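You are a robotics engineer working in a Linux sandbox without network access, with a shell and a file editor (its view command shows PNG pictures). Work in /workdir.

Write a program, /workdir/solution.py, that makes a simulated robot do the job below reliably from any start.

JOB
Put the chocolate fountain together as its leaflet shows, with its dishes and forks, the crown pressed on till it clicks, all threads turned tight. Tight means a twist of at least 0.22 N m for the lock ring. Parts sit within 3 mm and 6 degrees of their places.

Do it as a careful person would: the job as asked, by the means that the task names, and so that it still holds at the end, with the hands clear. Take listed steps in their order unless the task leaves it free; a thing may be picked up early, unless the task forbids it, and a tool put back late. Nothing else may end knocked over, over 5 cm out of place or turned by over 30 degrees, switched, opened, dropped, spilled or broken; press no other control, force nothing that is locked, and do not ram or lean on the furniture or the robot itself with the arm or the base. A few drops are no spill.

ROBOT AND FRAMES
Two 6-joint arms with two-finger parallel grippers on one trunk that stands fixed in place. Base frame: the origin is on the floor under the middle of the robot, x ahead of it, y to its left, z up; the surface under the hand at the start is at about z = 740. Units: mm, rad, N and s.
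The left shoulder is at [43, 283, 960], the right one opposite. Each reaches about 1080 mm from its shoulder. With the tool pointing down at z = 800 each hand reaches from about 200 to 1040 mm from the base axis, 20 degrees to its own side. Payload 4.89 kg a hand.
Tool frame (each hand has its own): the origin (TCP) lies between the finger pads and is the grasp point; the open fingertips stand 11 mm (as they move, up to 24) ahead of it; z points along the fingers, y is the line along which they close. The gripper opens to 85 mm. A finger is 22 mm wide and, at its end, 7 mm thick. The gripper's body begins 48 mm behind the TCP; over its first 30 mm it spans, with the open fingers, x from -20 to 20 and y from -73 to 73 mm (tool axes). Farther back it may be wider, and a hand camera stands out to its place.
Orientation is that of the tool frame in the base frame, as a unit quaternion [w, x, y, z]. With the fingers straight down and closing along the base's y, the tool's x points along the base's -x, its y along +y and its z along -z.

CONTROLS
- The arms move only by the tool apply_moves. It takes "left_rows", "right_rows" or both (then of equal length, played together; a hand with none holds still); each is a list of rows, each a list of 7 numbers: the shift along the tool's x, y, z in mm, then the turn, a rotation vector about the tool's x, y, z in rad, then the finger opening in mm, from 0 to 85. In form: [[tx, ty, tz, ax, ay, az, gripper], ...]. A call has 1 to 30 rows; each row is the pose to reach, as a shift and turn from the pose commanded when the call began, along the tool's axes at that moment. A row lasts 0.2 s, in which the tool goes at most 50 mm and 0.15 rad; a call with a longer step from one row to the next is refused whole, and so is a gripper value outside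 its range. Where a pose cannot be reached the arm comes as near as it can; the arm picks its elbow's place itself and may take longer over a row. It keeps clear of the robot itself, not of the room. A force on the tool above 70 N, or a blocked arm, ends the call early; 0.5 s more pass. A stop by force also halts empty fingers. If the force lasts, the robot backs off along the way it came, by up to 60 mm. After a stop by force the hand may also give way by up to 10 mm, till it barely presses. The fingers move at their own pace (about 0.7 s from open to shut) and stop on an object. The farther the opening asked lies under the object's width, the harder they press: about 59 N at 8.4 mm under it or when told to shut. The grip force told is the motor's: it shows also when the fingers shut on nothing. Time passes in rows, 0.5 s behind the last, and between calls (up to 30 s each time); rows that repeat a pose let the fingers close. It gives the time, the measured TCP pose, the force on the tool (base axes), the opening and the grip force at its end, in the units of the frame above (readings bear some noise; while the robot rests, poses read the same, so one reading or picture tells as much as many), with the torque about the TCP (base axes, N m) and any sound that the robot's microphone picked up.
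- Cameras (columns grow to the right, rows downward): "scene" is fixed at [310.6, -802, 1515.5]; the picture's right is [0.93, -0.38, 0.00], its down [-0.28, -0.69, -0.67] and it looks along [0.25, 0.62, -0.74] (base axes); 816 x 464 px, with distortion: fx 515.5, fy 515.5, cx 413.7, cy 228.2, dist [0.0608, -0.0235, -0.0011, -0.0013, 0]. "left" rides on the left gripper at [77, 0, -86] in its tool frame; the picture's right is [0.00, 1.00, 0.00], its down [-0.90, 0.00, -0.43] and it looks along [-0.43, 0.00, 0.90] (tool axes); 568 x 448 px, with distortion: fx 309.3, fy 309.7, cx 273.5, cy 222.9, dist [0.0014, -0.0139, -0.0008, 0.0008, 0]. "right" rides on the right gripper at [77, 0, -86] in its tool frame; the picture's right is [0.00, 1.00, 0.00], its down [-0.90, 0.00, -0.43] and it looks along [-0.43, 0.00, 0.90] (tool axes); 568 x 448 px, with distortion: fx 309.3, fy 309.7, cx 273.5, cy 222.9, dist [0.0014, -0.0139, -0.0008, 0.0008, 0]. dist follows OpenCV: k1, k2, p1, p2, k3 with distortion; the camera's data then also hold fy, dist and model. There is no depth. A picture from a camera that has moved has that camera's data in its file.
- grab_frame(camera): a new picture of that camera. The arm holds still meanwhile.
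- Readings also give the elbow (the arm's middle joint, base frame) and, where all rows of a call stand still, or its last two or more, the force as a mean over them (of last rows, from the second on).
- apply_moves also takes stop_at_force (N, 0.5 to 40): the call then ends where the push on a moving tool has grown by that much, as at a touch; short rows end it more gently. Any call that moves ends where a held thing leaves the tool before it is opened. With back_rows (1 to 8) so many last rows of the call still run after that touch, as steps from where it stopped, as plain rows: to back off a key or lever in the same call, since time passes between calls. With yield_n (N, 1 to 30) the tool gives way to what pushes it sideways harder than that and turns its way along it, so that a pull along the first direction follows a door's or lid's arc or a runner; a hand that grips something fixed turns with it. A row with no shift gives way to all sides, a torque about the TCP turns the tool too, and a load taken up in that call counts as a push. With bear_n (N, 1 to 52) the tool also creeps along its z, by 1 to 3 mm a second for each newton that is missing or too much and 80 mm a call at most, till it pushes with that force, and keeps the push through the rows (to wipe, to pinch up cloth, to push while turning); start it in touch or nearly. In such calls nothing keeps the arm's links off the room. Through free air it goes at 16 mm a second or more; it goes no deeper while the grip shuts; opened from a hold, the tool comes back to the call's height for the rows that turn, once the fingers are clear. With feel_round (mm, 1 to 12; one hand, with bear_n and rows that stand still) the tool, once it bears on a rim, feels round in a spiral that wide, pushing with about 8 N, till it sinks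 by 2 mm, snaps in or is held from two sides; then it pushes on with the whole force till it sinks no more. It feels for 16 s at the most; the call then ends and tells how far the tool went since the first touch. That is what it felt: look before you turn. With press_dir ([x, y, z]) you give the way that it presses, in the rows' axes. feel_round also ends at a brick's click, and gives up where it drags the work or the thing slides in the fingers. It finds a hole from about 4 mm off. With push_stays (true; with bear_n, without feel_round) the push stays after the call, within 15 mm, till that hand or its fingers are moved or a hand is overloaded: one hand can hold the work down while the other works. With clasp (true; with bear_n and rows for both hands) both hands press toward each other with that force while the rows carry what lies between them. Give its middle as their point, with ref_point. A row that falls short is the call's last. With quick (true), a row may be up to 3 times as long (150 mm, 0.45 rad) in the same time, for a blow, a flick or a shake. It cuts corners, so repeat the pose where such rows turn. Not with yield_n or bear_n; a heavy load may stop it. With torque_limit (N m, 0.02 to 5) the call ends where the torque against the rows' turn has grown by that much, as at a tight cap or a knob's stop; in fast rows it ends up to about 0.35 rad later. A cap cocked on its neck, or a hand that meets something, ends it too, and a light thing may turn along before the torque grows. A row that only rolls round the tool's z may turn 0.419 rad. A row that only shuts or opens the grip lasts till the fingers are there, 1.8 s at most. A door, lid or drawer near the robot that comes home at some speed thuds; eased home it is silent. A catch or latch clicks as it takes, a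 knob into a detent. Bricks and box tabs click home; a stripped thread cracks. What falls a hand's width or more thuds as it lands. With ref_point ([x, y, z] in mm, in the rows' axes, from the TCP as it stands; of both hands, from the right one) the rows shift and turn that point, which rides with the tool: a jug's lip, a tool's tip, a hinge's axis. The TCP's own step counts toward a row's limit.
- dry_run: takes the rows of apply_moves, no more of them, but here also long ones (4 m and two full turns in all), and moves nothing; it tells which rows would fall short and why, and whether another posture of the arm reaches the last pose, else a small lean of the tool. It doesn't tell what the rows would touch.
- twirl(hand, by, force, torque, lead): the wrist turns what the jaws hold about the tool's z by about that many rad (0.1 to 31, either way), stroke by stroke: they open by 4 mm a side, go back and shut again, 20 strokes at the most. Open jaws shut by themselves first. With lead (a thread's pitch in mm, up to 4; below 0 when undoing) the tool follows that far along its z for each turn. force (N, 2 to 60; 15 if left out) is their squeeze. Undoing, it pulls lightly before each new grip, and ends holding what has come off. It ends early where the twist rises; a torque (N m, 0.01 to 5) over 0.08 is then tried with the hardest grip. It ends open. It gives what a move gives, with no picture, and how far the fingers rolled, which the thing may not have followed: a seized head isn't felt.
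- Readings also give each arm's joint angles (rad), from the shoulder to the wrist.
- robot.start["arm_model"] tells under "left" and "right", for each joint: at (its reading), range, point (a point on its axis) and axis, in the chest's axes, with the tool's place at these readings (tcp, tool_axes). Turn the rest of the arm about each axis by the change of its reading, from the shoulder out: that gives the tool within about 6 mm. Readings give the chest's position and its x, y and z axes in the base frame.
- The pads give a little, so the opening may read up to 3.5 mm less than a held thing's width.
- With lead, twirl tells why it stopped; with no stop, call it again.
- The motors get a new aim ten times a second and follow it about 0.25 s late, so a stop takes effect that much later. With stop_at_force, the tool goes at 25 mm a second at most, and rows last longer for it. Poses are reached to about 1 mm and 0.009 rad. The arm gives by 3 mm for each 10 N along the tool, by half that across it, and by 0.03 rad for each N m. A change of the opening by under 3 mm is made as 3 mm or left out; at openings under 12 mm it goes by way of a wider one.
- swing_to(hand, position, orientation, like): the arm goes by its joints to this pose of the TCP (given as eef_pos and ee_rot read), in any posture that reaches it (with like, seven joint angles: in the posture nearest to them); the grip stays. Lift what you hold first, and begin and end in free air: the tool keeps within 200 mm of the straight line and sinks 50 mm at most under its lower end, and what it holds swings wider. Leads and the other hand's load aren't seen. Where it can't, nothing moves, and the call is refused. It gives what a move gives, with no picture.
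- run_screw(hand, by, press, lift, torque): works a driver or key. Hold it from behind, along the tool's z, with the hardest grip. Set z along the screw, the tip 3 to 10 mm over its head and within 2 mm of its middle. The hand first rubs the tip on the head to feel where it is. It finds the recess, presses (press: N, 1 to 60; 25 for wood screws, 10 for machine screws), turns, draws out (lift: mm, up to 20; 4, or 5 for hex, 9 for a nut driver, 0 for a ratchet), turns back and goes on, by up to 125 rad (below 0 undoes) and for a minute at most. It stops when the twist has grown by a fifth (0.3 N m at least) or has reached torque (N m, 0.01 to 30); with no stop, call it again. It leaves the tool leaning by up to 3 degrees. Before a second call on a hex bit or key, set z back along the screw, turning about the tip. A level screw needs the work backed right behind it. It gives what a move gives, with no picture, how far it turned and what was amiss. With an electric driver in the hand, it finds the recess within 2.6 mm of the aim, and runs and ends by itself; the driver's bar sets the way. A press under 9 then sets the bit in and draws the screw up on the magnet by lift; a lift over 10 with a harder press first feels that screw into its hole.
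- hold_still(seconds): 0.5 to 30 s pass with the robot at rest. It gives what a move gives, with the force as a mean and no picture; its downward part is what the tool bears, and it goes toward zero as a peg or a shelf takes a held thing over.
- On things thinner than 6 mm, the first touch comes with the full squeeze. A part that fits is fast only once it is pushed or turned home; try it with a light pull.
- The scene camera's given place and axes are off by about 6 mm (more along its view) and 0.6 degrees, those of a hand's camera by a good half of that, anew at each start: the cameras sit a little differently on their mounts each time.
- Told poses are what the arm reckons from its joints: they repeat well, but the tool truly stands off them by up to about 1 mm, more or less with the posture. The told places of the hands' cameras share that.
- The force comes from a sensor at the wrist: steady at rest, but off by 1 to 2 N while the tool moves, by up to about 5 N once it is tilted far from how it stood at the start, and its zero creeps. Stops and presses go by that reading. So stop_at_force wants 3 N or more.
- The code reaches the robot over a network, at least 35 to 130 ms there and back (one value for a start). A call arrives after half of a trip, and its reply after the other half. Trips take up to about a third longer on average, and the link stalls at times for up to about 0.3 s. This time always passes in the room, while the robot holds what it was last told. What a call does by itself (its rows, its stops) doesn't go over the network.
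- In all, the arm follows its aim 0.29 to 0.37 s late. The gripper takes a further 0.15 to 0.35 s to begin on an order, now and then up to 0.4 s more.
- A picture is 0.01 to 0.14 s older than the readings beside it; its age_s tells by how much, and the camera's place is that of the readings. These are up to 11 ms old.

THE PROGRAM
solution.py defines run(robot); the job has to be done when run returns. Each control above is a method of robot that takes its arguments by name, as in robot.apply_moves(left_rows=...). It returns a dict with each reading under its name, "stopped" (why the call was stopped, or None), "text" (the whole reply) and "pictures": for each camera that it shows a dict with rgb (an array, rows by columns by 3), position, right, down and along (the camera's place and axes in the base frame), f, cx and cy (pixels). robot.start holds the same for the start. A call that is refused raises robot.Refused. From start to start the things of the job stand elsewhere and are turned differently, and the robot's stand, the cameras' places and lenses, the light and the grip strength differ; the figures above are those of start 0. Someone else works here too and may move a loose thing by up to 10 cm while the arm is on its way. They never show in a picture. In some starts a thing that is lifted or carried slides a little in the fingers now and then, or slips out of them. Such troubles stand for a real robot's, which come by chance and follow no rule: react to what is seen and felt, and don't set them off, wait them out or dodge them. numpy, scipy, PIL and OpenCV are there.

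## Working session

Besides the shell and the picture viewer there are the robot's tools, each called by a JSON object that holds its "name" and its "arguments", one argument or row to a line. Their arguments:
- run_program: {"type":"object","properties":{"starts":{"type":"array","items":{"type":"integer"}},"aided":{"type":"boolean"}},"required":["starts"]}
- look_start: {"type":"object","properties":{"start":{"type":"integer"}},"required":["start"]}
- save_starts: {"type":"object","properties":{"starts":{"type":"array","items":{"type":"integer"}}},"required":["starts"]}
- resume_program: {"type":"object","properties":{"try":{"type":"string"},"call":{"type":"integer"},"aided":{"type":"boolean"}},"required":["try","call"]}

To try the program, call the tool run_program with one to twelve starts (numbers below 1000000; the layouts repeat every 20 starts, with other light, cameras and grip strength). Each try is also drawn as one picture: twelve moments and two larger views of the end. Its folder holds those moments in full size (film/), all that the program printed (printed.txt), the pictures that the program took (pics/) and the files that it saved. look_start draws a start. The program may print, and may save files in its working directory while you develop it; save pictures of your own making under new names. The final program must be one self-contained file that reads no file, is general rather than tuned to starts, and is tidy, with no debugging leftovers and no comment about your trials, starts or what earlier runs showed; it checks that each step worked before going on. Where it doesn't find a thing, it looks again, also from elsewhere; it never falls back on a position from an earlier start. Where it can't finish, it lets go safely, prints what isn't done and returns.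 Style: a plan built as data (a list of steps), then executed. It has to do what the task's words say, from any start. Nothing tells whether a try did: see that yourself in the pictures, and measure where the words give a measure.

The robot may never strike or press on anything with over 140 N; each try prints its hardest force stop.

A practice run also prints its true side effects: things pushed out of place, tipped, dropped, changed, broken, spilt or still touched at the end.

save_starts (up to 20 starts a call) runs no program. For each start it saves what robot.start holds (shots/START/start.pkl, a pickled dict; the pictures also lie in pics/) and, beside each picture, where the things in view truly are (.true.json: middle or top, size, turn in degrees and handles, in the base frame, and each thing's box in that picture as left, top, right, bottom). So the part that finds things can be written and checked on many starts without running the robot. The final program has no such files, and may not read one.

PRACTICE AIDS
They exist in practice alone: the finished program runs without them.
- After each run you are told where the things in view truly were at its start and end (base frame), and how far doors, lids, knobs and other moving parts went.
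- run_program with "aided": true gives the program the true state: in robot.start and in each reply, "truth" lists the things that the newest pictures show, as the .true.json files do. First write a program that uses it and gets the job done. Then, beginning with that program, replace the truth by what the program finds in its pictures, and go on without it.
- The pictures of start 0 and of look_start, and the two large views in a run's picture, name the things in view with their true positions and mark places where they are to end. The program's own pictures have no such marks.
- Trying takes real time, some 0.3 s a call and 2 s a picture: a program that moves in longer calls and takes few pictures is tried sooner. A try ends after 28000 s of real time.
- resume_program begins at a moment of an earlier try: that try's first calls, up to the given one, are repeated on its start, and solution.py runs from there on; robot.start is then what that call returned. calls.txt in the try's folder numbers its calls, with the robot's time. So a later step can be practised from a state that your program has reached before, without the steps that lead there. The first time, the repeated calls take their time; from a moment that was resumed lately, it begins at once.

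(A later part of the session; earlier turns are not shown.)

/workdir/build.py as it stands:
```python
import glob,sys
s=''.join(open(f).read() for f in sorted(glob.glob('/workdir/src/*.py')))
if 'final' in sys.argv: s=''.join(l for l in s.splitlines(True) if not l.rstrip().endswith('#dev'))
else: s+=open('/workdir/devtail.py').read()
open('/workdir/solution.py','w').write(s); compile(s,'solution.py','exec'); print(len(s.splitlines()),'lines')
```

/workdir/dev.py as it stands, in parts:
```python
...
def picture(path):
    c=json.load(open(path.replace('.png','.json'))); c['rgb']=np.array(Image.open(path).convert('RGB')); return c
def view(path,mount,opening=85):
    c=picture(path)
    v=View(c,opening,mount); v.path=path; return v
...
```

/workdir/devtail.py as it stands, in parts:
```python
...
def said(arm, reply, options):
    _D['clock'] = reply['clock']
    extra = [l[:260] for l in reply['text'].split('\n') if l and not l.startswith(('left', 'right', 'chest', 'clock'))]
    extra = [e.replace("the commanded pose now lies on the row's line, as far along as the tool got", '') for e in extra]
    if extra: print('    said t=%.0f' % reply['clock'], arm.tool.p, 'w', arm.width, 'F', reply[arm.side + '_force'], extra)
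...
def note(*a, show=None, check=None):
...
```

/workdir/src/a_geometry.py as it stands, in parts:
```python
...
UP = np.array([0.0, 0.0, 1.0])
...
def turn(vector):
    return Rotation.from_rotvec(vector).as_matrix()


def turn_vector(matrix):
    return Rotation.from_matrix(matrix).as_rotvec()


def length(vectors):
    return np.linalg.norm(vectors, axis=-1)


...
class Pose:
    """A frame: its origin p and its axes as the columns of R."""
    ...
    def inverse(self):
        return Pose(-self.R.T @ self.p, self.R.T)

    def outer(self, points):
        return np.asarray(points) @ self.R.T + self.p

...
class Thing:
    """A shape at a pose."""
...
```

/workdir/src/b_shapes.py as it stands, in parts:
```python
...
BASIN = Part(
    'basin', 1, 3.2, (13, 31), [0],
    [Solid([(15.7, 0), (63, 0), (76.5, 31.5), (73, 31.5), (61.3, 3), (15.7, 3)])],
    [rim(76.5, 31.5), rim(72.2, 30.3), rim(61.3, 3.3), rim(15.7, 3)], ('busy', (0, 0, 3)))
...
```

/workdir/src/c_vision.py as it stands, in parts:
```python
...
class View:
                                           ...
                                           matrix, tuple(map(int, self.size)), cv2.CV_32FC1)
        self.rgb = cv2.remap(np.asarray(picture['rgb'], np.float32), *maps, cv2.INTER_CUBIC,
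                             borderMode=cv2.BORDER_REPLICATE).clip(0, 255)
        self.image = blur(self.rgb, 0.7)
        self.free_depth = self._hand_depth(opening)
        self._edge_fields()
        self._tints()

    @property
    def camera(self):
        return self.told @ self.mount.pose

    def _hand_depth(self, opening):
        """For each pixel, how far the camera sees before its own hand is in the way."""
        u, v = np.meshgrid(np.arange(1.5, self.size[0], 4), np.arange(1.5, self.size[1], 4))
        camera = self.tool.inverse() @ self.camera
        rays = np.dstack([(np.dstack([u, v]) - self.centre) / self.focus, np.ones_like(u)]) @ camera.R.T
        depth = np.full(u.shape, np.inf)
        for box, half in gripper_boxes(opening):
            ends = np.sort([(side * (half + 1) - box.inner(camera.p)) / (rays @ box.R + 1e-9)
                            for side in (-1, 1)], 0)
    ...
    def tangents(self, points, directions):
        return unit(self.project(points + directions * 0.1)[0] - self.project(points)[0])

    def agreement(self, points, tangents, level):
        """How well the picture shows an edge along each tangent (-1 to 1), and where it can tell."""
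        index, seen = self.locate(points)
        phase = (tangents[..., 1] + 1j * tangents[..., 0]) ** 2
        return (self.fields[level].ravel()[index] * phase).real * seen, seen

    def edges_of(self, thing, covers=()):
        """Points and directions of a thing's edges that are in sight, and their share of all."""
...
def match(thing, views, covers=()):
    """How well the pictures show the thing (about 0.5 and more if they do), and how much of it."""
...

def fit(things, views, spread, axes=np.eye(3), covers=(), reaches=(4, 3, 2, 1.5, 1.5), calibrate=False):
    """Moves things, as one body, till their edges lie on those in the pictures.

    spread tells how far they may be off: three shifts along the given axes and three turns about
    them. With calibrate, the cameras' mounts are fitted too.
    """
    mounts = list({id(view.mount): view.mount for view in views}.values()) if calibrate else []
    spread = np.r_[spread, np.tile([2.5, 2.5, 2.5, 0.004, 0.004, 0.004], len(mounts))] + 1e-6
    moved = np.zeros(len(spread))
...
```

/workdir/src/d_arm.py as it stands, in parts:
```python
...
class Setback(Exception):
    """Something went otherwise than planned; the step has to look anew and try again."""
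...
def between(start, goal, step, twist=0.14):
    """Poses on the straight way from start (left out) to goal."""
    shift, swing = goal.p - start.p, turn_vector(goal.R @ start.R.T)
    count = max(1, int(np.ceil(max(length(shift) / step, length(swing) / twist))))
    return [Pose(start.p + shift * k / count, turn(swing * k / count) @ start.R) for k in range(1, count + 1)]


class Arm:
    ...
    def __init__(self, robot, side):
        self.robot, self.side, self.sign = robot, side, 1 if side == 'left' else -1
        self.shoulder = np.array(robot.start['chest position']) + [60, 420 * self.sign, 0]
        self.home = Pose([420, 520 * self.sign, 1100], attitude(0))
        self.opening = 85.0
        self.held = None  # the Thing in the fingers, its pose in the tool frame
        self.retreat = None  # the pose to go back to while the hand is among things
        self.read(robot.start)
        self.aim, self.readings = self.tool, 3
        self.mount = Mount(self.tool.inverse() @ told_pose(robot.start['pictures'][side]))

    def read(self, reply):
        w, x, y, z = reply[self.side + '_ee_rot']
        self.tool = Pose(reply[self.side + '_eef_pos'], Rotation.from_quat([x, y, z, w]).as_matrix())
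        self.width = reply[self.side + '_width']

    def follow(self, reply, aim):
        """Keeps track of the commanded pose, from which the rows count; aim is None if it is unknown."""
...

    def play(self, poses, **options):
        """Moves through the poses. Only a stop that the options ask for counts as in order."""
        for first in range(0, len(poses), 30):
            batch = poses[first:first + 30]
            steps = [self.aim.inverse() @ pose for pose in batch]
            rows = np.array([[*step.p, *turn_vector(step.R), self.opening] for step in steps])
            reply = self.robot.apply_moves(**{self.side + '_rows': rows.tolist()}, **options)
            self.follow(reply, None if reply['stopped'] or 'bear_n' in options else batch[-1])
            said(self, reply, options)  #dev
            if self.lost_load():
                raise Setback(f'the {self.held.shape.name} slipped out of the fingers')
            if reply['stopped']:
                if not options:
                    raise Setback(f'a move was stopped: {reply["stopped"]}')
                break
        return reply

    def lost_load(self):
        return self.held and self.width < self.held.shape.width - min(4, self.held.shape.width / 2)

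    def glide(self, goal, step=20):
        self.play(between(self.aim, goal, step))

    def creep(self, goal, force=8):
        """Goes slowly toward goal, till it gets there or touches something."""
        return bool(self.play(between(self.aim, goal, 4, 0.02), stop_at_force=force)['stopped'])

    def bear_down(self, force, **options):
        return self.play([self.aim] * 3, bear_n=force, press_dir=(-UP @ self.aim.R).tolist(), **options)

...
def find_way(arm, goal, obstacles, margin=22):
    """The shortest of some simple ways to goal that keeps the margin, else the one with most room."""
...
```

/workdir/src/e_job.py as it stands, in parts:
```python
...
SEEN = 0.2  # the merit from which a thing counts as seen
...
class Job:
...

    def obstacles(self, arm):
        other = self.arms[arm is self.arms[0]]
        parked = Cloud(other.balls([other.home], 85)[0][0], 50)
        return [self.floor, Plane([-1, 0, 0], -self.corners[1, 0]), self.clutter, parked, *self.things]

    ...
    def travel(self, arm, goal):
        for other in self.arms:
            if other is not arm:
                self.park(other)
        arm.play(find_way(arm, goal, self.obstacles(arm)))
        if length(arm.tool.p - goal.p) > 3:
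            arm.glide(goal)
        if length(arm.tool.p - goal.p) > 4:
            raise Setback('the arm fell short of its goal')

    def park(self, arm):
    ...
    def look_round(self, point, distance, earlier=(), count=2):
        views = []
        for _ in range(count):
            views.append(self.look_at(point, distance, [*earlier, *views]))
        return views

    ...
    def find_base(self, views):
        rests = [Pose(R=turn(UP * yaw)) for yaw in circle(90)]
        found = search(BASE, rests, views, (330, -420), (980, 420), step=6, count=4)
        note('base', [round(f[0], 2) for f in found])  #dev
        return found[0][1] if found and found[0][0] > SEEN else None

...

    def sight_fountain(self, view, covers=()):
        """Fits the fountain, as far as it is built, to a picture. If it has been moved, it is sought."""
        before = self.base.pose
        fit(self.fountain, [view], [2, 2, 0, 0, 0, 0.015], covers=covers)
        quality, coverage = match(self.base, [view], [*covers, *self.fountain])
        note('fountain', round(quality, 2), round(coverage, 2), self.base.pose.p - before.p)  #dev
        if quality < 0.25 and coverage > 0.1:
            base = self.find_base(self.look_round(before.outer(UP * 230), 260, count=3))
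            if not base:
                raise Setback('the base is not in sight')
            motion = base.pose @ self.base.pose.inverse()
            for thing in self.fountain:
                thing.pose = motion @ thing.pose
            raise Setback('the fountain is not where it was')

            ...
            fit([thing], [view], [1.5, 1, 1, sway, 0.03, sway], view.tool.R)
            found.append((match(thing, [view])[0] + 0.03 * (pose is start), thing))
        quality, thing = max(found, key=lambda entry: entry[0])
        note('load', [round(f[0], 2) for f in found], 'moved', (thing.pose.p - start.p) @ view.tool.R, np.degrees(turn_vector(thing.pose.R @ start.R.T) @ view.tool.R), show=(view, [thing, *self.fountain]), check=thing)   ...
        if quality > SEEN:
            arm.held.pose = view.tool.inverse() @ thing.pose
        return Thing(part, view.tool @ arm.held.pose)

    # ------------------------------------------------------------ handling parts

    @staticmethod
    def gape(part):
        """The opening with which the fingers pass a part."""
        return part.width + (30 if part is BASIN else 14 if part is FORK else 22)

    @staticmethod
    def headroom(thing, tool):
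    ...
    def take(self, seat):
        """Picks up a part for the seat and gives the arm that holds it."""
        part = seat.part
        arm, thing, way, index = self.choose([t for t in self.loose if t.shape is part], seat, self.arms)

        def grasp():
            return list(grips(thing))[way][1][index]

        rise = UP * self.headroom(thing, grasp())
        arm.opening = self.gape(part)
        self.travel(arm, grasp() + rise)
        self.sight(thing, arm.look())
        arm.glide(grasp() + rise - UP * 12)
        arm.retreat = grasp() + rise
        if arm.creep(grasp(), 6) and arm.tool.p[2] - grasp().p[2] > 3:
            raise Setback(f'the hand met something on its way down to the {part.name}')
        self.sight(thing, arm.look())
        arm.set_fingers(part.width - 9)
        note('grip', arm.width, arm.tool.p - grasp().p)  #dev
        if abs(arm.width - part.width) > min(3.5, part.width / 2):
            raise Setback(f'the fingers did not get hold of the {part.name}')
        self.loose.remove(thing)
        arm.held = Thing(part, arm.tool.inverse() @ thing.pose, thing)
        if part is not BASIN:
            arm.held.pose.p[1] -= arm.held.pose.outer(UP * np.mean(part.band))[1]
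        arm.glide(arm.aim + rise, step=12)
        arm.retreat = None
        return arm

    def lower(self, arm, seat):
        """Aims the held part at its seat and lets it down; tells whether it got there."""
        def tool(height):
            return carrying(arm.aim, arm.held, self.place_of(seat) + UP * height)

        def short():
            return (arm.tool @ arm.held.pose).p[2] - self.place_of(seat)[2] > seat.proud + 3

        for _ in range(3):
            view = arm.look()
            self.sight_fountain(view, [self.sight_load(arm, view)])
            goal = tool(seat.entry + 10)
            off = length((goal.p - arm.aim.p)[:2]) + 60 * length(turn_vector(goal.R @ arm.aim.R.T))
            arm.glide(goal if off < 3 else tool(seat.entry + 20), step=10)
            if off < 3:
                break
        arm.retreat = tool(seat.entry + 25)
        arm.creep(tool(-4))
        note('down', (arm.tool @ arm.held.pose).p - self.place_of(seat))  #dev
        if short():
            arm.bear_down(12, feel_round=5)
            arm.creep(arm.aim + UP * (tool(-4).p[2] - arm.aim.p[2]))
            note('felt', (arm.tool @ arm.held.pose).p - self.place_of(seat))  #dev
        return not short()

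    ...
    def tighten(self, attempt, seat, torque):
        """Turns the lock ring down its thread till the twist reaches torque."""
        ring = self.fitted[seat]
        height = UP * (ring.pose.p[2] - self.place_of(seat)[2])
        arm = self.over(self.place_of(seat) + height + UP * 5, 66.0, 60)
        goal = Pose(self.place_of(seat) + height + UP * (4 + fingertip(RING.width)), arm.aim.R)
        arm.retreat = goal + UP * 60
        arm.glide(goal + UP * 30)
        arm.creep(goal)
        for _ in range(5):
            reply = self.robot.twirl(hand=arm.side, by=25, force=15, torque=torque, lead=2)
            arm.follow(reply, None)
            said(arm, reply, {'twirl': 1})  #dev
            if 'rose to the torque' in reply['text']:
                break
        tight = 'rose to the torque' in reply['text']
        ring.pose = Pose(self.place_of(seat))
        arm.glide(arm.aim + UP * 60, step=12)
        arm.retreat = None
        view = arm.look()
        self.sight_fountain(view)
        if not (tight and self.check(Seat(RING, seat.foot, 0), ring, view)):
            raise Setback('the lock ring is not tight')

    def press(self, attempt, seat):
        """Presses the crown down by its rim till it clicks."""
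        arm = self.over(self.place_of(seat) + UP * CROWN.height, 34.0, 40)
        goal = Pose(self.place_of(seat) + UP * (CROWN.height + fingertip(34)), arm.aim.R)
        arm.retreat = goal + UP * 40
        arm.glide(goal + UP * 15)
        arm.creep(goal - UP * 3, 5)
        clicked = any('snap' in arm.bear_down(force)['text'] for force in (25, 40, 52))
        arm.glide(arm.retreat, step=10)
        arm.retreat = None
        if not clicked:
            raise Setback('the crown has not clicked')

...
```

```bash
cd /workdir; sed -n '/done: find the base/,$p' runs/013_start200/printed.txt | cut -c1-260 | head -150
```

```text
done: find the base and the parts
    choice 0.09 right [ 480.6 -484.9  757.5] [-0.5  0.  -0. ]
    sight dish [(0.46, array([ 0.3, -0.3, -0. ]))] #17
    sight dish [(0.38, array([ 0.,  0., -0.]))] #18
    grip 55.6 [0.5 0.4 0.2]
    load [0.63, 0.6, 0.6, 0.59, 0.62] moved [-0.2  0.2  0. ] [ 0.2 -0.2  0. ] | err [ 0.8 -0.7 -0.6] tilt 0 0.3 #19
    fountain 0.36 0.13 [-0.5 -0.5  0. ]
    said t=118 [626.6  46.6 790. ] w 55.6 F [-0.1, 0.1, 1.4] ['stopped in row 7 (right hand): the force on the tool changed by as much as was asked; ']
    down [0.6 0.1 0. ]
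    check dish 0.72 1.0 [ 0.3  0.1 -0.3] 0.4 | err [0.6 0.1 0.2] tilt 0 0.4 #20
done: dish 1 into its well
    choice 0.08 right [ 726.5 -498.5  757.5] [-0.3  0.  -0. ]
    sight dish [(0.47, array([ 0.2,  0.4, -0. ]))] #21
    sight dish [(0.37, array([-0. , -0.1, -0. ]))] #22
    grip 55.6 [ 0.9  0.4 -0.2]
    load [0.66, 0.63, 0.63, 0.48, 0.63] moved [-0.6  0.2  0.1] [ 0.  -0.2 -0. ] | err [ 0.8  0.6 -0.2] tilt 0 0.1 #23
    fountain 0.49 0.17 [0.5 0.9 0. ]
    said t=143 [ 622.5 -118.9  789.7] w 55.6 F [-0.5, 0.0, 1.1] ['stopped in row 7 (right hand): the force on the tool changed by as much as was asked; ']
    down [ 0.2 -0.2 -0. ]
    check dish 0.75 1.0 [ 0.2 -0.4 -0.1] 0.5 | err [0.1 1.  0.4] tilt 0 0.5 #24
done: dish 2 into its well
    choice 0.43 left [527.4 193.7 755.7] [ 0.3 -0.  -0.4]
    sight basin [(0.32, array([ 0.4,  0. , -0. ]))] #25
    sight basin [(0.27, array([ 0.4, -0.3,  0. ]))] #26
    grip 5.6 [-0.   0.4 -0.5]
  the fingers did not get hold of the basin
    choice 0.03 left [528.2 193.4 755.7] [ 0.3  0.  -0.4]
    sight basin [(0.33, array([ 4.1,  0.7, -0. ]))] #27
    sight basin [(0.26, array([ 0.2, -0. ,  0. ]))] #28
    grip 4.0 [-0.3  0.   0. ]
    load [0.16, 0.41, 0.3, 0.37, 0.27] moved [-7.5  1.3  1.4] [-0.6  0.1  0. ] | err [ 1.9 -0.1 -1.2] tilt 1 0.9 #29
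    fountain 0.68 0.33 [ 0.5  0.7 -0. ]
    load [0.46, 0.43, 0.35, 0.39, 0.31] moved [ 0.1  0.6 -0.7] [-0.2  0.1  0.2] | err [ 1.5  0.2 -0.3] tilt 1 0.2 #30
    fountain 0.63 0.33 [ 0.   0.1 -0. ]
    said t=183 [666.1  33.1 837. ] w 4.0 F [1.2, -1.1, 0.3] ['stopped in row 15 (left hand): the force on the tool changed by as much as was asked; ']
    down [ 0.1 -0.4 -0.4]
    check basin 0.52 0.78 [-0.   0.3 -0.4] 0.8 | err [ 0.6  0.9 -0.7] tilt 0 0.8 #31
done: basin over the boss
    choice 1.03 left [ 414.8 -136.4  747. ] [-0.8 -0.   0. ]
    sight lock ring [(0.37, array([-0.4,  0.5,  0. ]))] #32
    sight lock ring [(0.26, array([ 0.3,  0. , -0. ]))] #33
    grip 50.8 [ 0.2  0.5 -0.5]
    load [0.46, 0.45, 0.43, 0.46, 0.45] moved [-0.7 -0.  -0.4] [-0.  -3.3 -0. ] | err [1.5 0.3 1. ] tilt 0 3.5 #34
    fountain 0.56 0.34 [ 0.1 -0.4  0. ]
    load [0.5, 0.47, 0.42, 0.38, 0.46] moved [ 0.1  0.  -0.1] [-0.   0.3 -0. ] | err [0.8 0.6 0.9] tilt 3 0.4 #35
    fountain 0.59 0.35 [-0.1 -0.2  0. ]
    said t=209 [692.8 -37.5 834.3] w 50.8 F [-0.5, 0.0, 0.9] ['stopped in row 15 (left hand): the force on the tool changed by as much as was asked; ']
    down [-0.3 -0.3  6.7]
    check lock ring 0.53 0.76 [-0.3  0.7  6.2] 0.3 | err [0.4 1.6 0.2] tilt 0 0.3 #36
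done: lock ring onto the boss
    fountain 0.61 0.4 [0.1 0.3 0. ]
    said t=286 [691.7 -37.3 830.5] w 74.4 F [-0.1, 0.5, -0.1] ['fingers rolled: 18.151', 'strokes: 7']
    said t=310 [691.4 -36.8 831. ] w 74.4 F [-0.5, 0.6, -0.8] ['fingers rolled: 0.681', 'strokes: 2', 'stopped: the twist at the wrist rose to the torque asked for']
    fountain 0.13 0.34 [-0.3 -0.3  0. ]
    TOOLDIFF [ 0.7  1.  -1. ]
    base [0.29, 0.11, 0.02, 0.01]
  the fountain is not where it was
    fountain 0.6 0.42 [ 0.3 -0.3  0. ]
    said t=350 [691.8 -37.4 829.5] w 64.7 F [-0.4, 0.1, -0.7] ['fingers rolled: 0.0', 'strokes: 2', 'stopped: the twist at the wrist rose to the torque asked for']
    fountain 0.61 0.42 [-0.1 -0.2  0. ]
    check lock ring 0.57 0.78 [-0.5  0.1 -0.2] 0.1 | err [ 0.8  0.2 -0.2] tilt 0 0.1 #43
done: lock ring turned tight
    choice 0.57 left [839.5 -19.2 797. ] [-0.5  0.3  0. ]
    sight auger [(0.27, array([-1. ,  1.2, -0. ])), (0.22, array([ 4.2, -1.9,  0. ]))] #44
    sight auger [(0.22, array([ 0.8, -0.9,  0. ])), (0.12, array([ 8.2, -6.1, -0. ]))] #45
    grip 21.6 [-0.9 -0.   0.3]
    load [0.39, 0.37, 0.36, 0.35, 0.36] moved [-0.3 -0.2 -0.1] [ 0.1 -0.3 -0. ] | err [0.1 1.  0.1] tilt 0 0.3 #46
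    fountain 0.57 0.41 [0.  0.2 0. ]
    said t=371 [689.  -34.9 938.6] w 21.6 F [-0.5, -0.2, 0.2] ['stopped in row 8 (left hand): the force on the tool changed by as much as was asked; ']
    down [-0.6 -0.3  0.5]
    check auger 0.36 1.0 [-0.3  0.1  0. ] 0.2 | err [0.9 0.6 0. ] tilt 0 0.2 #47
done: auger onto the drive pin
    choice 0.96 left [925.1 140.8 805.8] [-0.3  0.2 -0. ]
    sight tower [(0.31, array([ 0.6,  0.3, -0. ]))] #48
    sight tower [(0.31, array([ 0. , -0.1, -0. ]))] #49
    grip 29.6 [ 0.4 -0.2 -0.1]
    load [0.47, 0.44, 0.36, 0.31, 0.37] moved [-0.2 -0.7 -0. ] [ 0.4  0.  -0.1] | err [ 1.2  0.8 -0.9] tilt 0 0.2 #50
    fountain 0.55 0.41 [0.2 0.4 0. ]
    said t=400 [690.3 -35.1 948.6] w 29.6 F [-1.6, -0.8, -1.2] ['stopped in row 6 (left hand): the force on the tool changed by as much as was asked; ']
    down [ 0.1 -1.   0.1]
    check tower 0.44 0.97 [-0.   0.4 -0. ] 0.1 | err [ 1.5  1.1 -0.2] tilt 0 0.1 #51
done: tower over the auger
    choice 1.69 left [771.6 222.2 757. ] [0.  0.8 0. ]
    sight large tier [(0.34, array([-0.2,  0.6, -0. ]))] #52
    sight large tier [(0.34, array([0. , 0.2, 0. ]))] #53
    grip 47.2 [0.2 0.3 0.4]
    load [0.58, 0.55, 0.56, 0.55, 0.55] moved [-0.6  0.  -0.3] [-0. -0.  0.] | err [ 0.8  1.3 -0.1] tilt 0 0.1 #54
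    fountain 0.66 0.24 [-0.1  0.2  0. ]
    said t=431 [685.7 -36.4 888.1] w 47.2 F [-0.9, 0.1, 0.2] ['stopped in row 1 (left hand): the force on the tool changed by as much as was asked; ']
    down [ 0.4 -0.4  0.4]
    check large tier 0.55 0.33 [-0.4  0.3 -0.1] 1.1 | err [-0.2  1.3 -0.1] tilt 0 1.1 #55
done: large tier onto the tower
    choice 2.11 right [ 817.8 -229.8  756. ] [0.5 0.8 0. ]
    sight medium tier [(0.34, array([-0.4, -0.2, -0. ]))] #56
    sight medium tier [(0.29, array([0.7, 0.5, 0. ]))] #57
    grip 42.0 [-1.1 -0.8 -0.3]
    load [0.52, 0.49, 0.5, 0.5, 0.51] moved [-0.3  0.2 -0.4] [ 0.   0.1 -0. ] | err [-0.3  0.4  0.2] tilt 0 0.2 #58
    fountain 0.63 0.19 [-0.1 -1.3  0. ]
    said t=465 [685.  -41.5 918.3] w 42.0 F [0.6, -0.6, 1.5] ['stopped in row 23 (right hand): the force on the tool changed by as much as was asked; ']
    down [0.2 0.6 0.5]
    check medium tier 0.45 0.57 [-0.1  0.   0.9] 1.5 | err [-0.1  0.4  0.9] tilt 0 1.5 #59
done: medium tier onto the tower
    choice 0.27 right [ 793.9 -341.9  755. ] [ 0. -0.  0.]
    sight small tier [(0.33, array([-0.1,  0. , -0. ]))] #60
    sight small tier [(0.27, array([0.4, 0.2, 0. ]))] #61
    grip 37.2 [-1.  -0.4 -0.2]
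    load [0.5, 0.47, 0.47, 0.34, 0.29] moved [-0.5  0.2  0. ] [ 0.3 -1.1  0. ] | err [0.2 0.8 0.1] tilt 0 1.0 #62
    fountain 0.6 0.46 [-0.5 -0.1 -0. ]
    down [ 0.8  0.1 -0.2]
    check small tier 0.4 0.69 [ 0.9 -0.3 -1.4] 1.4 | err [ 0.6 -0.1 -1.4] tilt 1 1.4 #63
done: small tier onto the tower
    choice 0.06 right [ 841.8 -464.   752.5] [-0.5 -0.   0. ]
    sight crown [(0.33, array([-0.3,  0.3,  0. ]))] #64
    sight crown [(0.3, array([-0.2,  0.3,  0. ]))] #65
    grip 47.6 [-0.   0.1  0.4]
    load [0.43, 0.39, 0.39, 0.43, 0.37] moved [-0.7  0.1 -1.1] [ 0.3 -1.1  0. ] | err [0.2 0.5 0.4] tilt 0 1.0 #66
    fountain 0.56 0.47 [ 0.1 -0.1  0. ]
    said t=518 [691.4 -37.6 975.4] w 47.6 F [-0.2, -0.1, 1.5] ['stopped in row 7 (right hand): the force on the tool changed by as much as was asked; ']
    down [-0.3  0.3  2.4]
    check crown 0.49 0.94 [-0.8  0.4  4. ] 0.5 | err [ 0.2 -0.2  2. ] tilt 0 0.5 #67
done: crown onto the tower
    fountain 0.58 0.47 [-0.3 -0.2  0. ]
    said t=528 [692.3 -38.2 990.3] w 34.1 F [-0.5, -0.1, 1.3] ['stopped in row 5 (right hand): the force on the tool changed by as much as was asked; ']
    said t=531 [692.1 -37.3 989.2] w 33.1 F [-4.6, -2.5, 38.6] ['heard: snap']
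    said t=532 [691.4 -37.9 997.9] w 33.5 F [0.0, 0.0, -0.7] ['stopped in row 4 (right hand): the held thing left the tool; the commanded pose is now the measured one']
  a move was stopped: stopped in row 4 (right hand): the held thing left the tool; the commanded pose is now the measured one
    fountain 0.58 0.48 [-0.2 -0.1 -0. ]
    said t=541 [692.  -37.7 989.3] w 33.5 F [-0.3, -0.3, 0.8] ['stopped in row 5 (right hand): the force on the tool changed by as much as was asked; ']
    said t=546 [693.7 -39.3 988.6] w 35.2 F [-0.2, -0.1, 0.1] ['stopped in row 3 (right hand): the held thing left the tool; the commanded pose is now the measured one']
  the crown has not clicked
    fountain 0.58 0.47 [ 0.3 -0.1 -0. ]
    said t=553 [692.  -37.8 989.1] w 34.5 F [0.5, -0.2, 1.6] ['stopped in row 5 (right hand): the force on the tool changed by as much as was asked; ']
    said t=556 [691.7 -36.7 989.3] w 34.5 F [-0.1, 0.4, 1.0] ['stopped in row 2 (right hand): the held thing left the tool; the commanded pose is now the measured one']
    said t=559 [692.3 -37.7 997.1] w 34.1 F [-0.2, -0.4, -0.7] ['stopped in row 4 (right hand): the held thing left the tool; the commanded pose is now the measured one']
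  a move was stopped: stopped in row 4 (right hand): the held thing left the tool; the commanded pose is now the measured one
    fountain 0.57 0.47 [-0.2  0.1  0. ]
    said t=568 [691.7 -37.3 989.3] w 34.1 F [-0.4, -0.1, 1.1] ['stopped in row 5 (right hand): the force on the tool changed by as much as was asked; ']
    said t=576 [ 693.   -40.8 1007.4] w 30.4 F [0.0, -0.5, 0.0] ['stopped in row 6 (right hand): the held thing left the tool; the commanded pose is now the measured one']
  a move was stopped: stopped in row 6 (right hand): the held thing left the tool; the commanded pose is now the measured one
    fountain 0.58 0.48 [ 0.1 -0.1 -0. ]
    said t=584 [692.1 -37.3 989.2] w 34.5 F [0.0, 0.1, 0.7] ['stopped in row 5 (right hand): the force on the tool changed by as much as was asked; ']
    said t=590 [ 692.   -38.1 1001.1] w 34.1 F [-0.2, -0.2, -0.1] ['stopped in row 4 (right hand): the held thing left the tool; the commanded pose is now the measured one']
  a move was stopped: stopped in row 4 (right hand): the held thing left the tool; the commanded pose is now the measured one
    fountain 0.59 0.47 [-0.1 -0.2 -0. ]
    said t=598 [692.  -38.1 989.4] w 34.1 F [-0.1, 0.2, 1.0] ['stopped in row 5 (right hand): the force on the tool changed by as much as was asked; ']
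    said t=605 [ 691.6  -38.3 1000.3] w 33.5 F [-0.1, 0.0, -0.6] ['stopped in row 4 (right hand): the held thing left the tool; the commanded pose is now the measured one']
  a move was stopped: stopped in row 4 (right hand): the held thing left the tool; the commanded pose is now the measured one
Stopped, as it failed 6 times. Not done: crown pressed till it clicks; fork 1 into its holder; fork 2 into its holder; fork 3 into its holder; fork 4 into its holder
```

View /workdir/runs/013_start200/film.png

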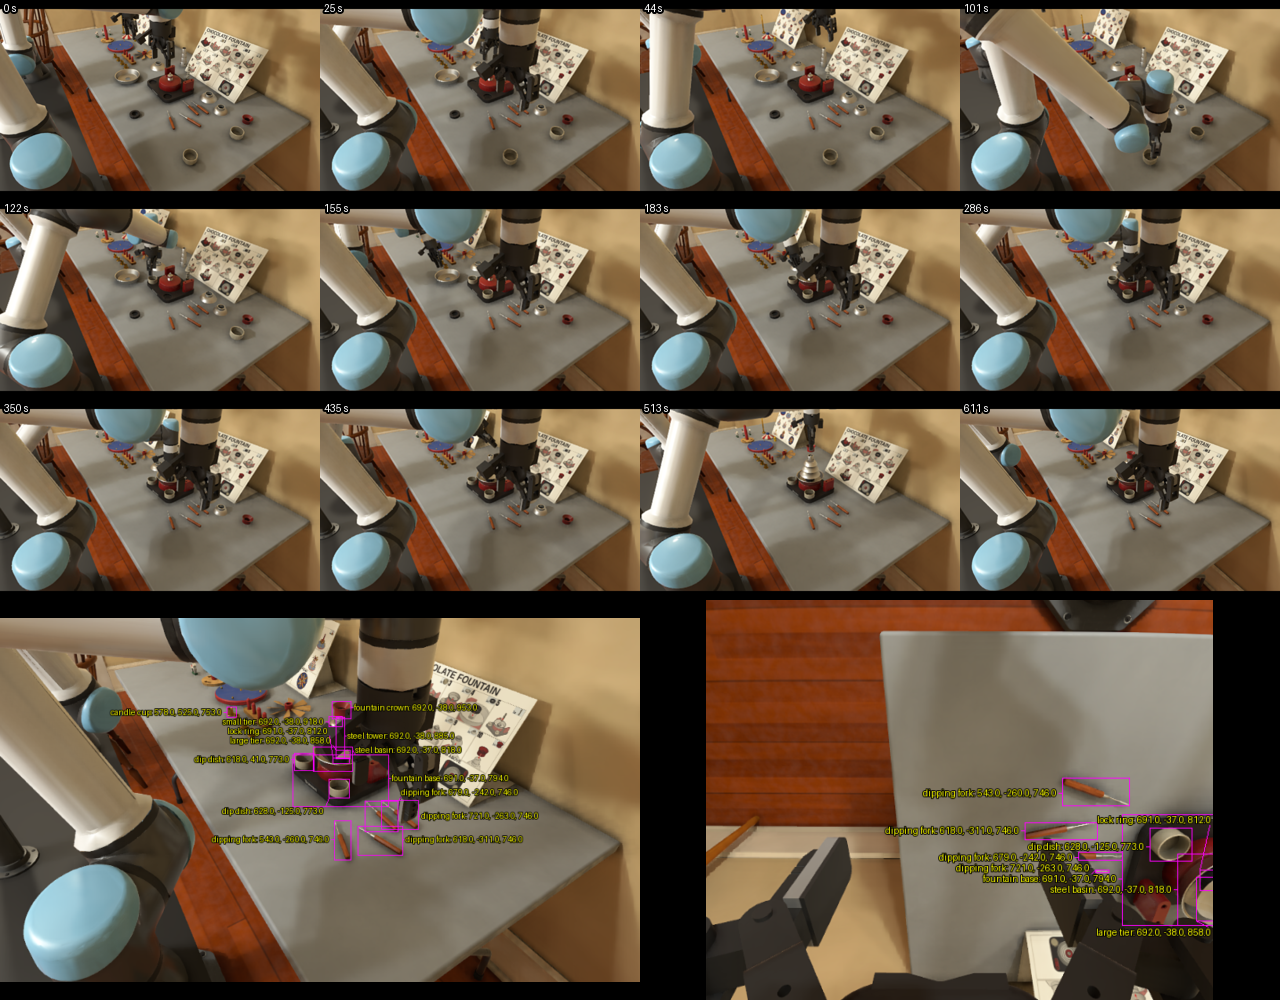

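```bash
cd /workdir; python3 - <<'E'
p='src/d_arm.py'; s=open(p).read()
old=s[s.index("    def play(self"):s.index("    def lost_load(")]
new='''    def play(self, poses, **options):
        """Moves through the poses; tells whether the call was stopped by a touch or by a slide."""
        for first in range(0, len(poses), 30):
            batch = poses[first:first + 30]
            steps = [self.aim.inverse() @ pose for pose in batch]
            rows = np.array([[*step.p, *turn_vector(step.R), self.opening] for step in steps])
            reply = self.robot.apply_moves(**{self.side + '_rows': rows.tolist()}, **options)
            self.follow(reply, None if reply['stopped'] or 'bear_n' in options else batch[-1])
            self.clicked |= 'snap' in reply['text']
            said(self, reply, options)  #dev
            if self.lost_load():
                raise Setback(f'the {self.held.shape.name} slipped out of the fingers')
            if reply['stopped']:
                if not options and 'left the tool' not in reply['stopped']:
                    raise Setback(f'a move was stopped: {reply["stopped"]}')
                return True
        return False

'''
s=s.replace(old,new)
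s=s.replace("""        self.play(between(self.aim, goal, step))
""","""        if all(self.play(between(self.aim, goal, step)) for _ in range(4)):
            raise Setback('the arm keeps being stopped')
""")
s=s.replace("return bool(self.play(between(self.aim, goal, 4, 0.02), stop_at_force=force)['stopped'])","return self.play(between(self.aim, goal, 4, 0.02), stop_at_force=force)")
s=s.replace("        return self.play([self.aim] * 3, bear_n","        self.play([self.aim] * 3, bear_n")
s=s.replace("        self.retreat = None  #","        self.clicked = False  # whether a snap was heard since the last grasp\n        self.retreat = None  #")
open(p,'w').write(s)

p='src/c_vision.py'; s=open(p).read()
s=s.replace('''def fit(things, views''','''def likeliest(motions, thing, view, covers=()):
    """The motions, sorted by how well the picture would show the thing's edges after each."""
    points, directions = (rows[::3] for rows in view.edges_of(thing, covers)[:2])

    def support(motion):
        moved = motion.outer(points)
        return view.agreement(moved, view.tangents(moved, directions @ motion.R.T), 1)[0].sum()

    return sorted(motions, key=support, reverse=True)


def fit(things, views''')
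open(p,'w').write(s)

p='src/e_job.py'; s=open(p).read()
s=s.replace("""        arm.play(find_way(arm, goal, self.obstacles(arm)))
        if length(arm.tool.p - goal.p) > 3:
            arm.glide(goal)
        if length(arm.tool.p - goal.p) > 4:
            raise Setback('the arm fell short of its goal')
""","""        for _ in range(3):
            arm.play(find_way(arm, goal, self.obstacles(arm)))
            if length(arm.tool.p - goal.p) < 3:
                return
        raise Setback('the arm fell short of its goal')
""")
old=s[s.index("    def sight_fountain("):s.index("    # ------------------------------------------------------------ handling parts")]
new='''    def shift_fountain(self, motion):
        for thing in self.fountain:
            thing.pose = motion @ thing.pose

    def sight_fountain(self, view, covers=(), swivel=0.0):
        """Fits the fountain, which may have turned by swivel, to a picture. If it is gone, it is sought."""
        before, covers = self.base.pose, [*covers, *self.fountain]
        turns = [before @ Pose(R=turn(UP * yaw)) @ before.inverse() for yaw in np.arange(-swivel, swivel + 0.001, 0.015)]
        self.shift_fountain(likeliest(turns, self.base, view, covers)[0])
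        fit(self.fountain, [view], [2, 2, 0, 0, 0, 0.015], covers=covers)
        quality, coverage = match(self.base, [view], covers)
        note('fountain', round(quality, 2), round(coverage, 2), self.base.pose.p - before.p, round(np.degrees(turn_vector(self.base.pose.R @ before.R.T)[2]), 1))  #dev
        if quality < 0.25 and coverage > 0.1:
            base = self.find_base(self.look_round(before.outer(UP * 230), 260, count=3))
            if not base:
                raise Setback('the base is not in sight')
            self.shift_fountain(base.pose @ self.base.pose.inverse())
            raise Setback('the fountain is not where it was')

    def sight_load(self, arm, view):
        """Fits the held part to a picture, as it may have slid or swung in the fingers."""
        part, start = arm.held.shape, view.tool @ arm.held.pose
        pads = view.tool @ Pose([0, 0, 12])
        slides = [pads @ Pose([x, 0, z], turn([0, swing, 0])) @ pads.inverse()
                  for x, z, swing in itertools.product(range(-12, 13, 2), range(-8, 17, 2), np.arange(-0.36, 0.37, 0.04))]
        found = []
        for pose in [start] + [slide @ start for slide in likeliest(slides, Thing(part, start), view)[:4]]:
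            thing = Thing(part, pose)
            sway = 0.04 if part is BASIN else 0.012
            fit([thing], [view], [1.5, 1, 1, sway, 0.03, sway], view.tool.R)
            found.append((match(thing, [view])[0] + 0.03 * (pose is start), thing))
        quality, thing = max(found, key=lambda entry: entry[0])
        note('load', [round(f[0], 2) for f in found], 'moved', (thing.pose.p - start.p) @ view.tool.R, np.degrees(turn_vector(thing.pose.R @ start.R.T) @ view.tool.R), show=(view, [thing, *self.fountain]), check=thing)  #dev
        if quality > SEEN:
            arm.held.pose = view.tool.inverse() @ thing.pose
        return Thing(part, view.tool @ arm.held.pose)

'''
s=s.replace(old,new)
s=s.replace("        if abs(arm.width - part.width) > min(3.5, part.width / 2):","        arm.clicked = False\n        if not -min(3.5, part.width / 2) < arm.width - part.width < 4:")
s=s.replace("""        self.sight_fountain(view)
        if not (tight""","""        self.sight_fountain(view, swivel=0.75)
        if not (tight""")
s=s.replace("""        clicked = any('snap' in arm.bear_down(force)['text'] for force in (25, 40, 52))
""","""        for force in (25, 40, 52):
            if not self.clicked:
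                arm.bear_down(force)
""").replace("        if not clicked:","        if not self.clicked:")
s=s.replace("""    def obstacles(self, arm):""","""    @property
    def clicked(self):
        return any(arm.clicked for arm in self.arms)

    def obstacles(self, arm):""")
s=s.replace("        arm.clicked = False\n","        for each in self.arms:\n            each.clicked = False\n")
open(p,'w').write(s)
E
python3 build.py; awk '/==/{l=$3} /->/{ if (match($0,/\(([0-9.]+),/)) {c=substr($0,RSTART+1,RLENGTH-2); if (c+0>2.3) print l, $0}}' tmp/o1; grep -c == tmp/o1; grep FAIL tmp/o1
```

```text
1565 lines
1 fork        (3.0, 'right') [ 763. -259.] [-85. -54.  -0.] -> 1.88 [-115.   36.    0.] [(28.0, 22, 29), (25.9, 22, 16)] 1s
4 crown       (2.94, 'right') [ 950. -292.] [45. 26.  0.] -> 0.01 [45. 26. -0.] [(15.9, 14.9, 21), (21.3, 20.3, 21)] 1s
5 lock ring   (2.33, 'right') [1009. -327.] [30. 14.  0.] -> 0.66 [30. 14.  0.] [(28.0, 22, 16), (26.1, 22, 20), (24.1, 22, 21)] 1s
7 tower       (3.5, 'left') [1076.   96.] [-45.  60.  -0.] -> 0.17 [-45.  60.  -0.] [(19.4, 18.4, 14), (25.3, 22, 16)] 1s
20
```

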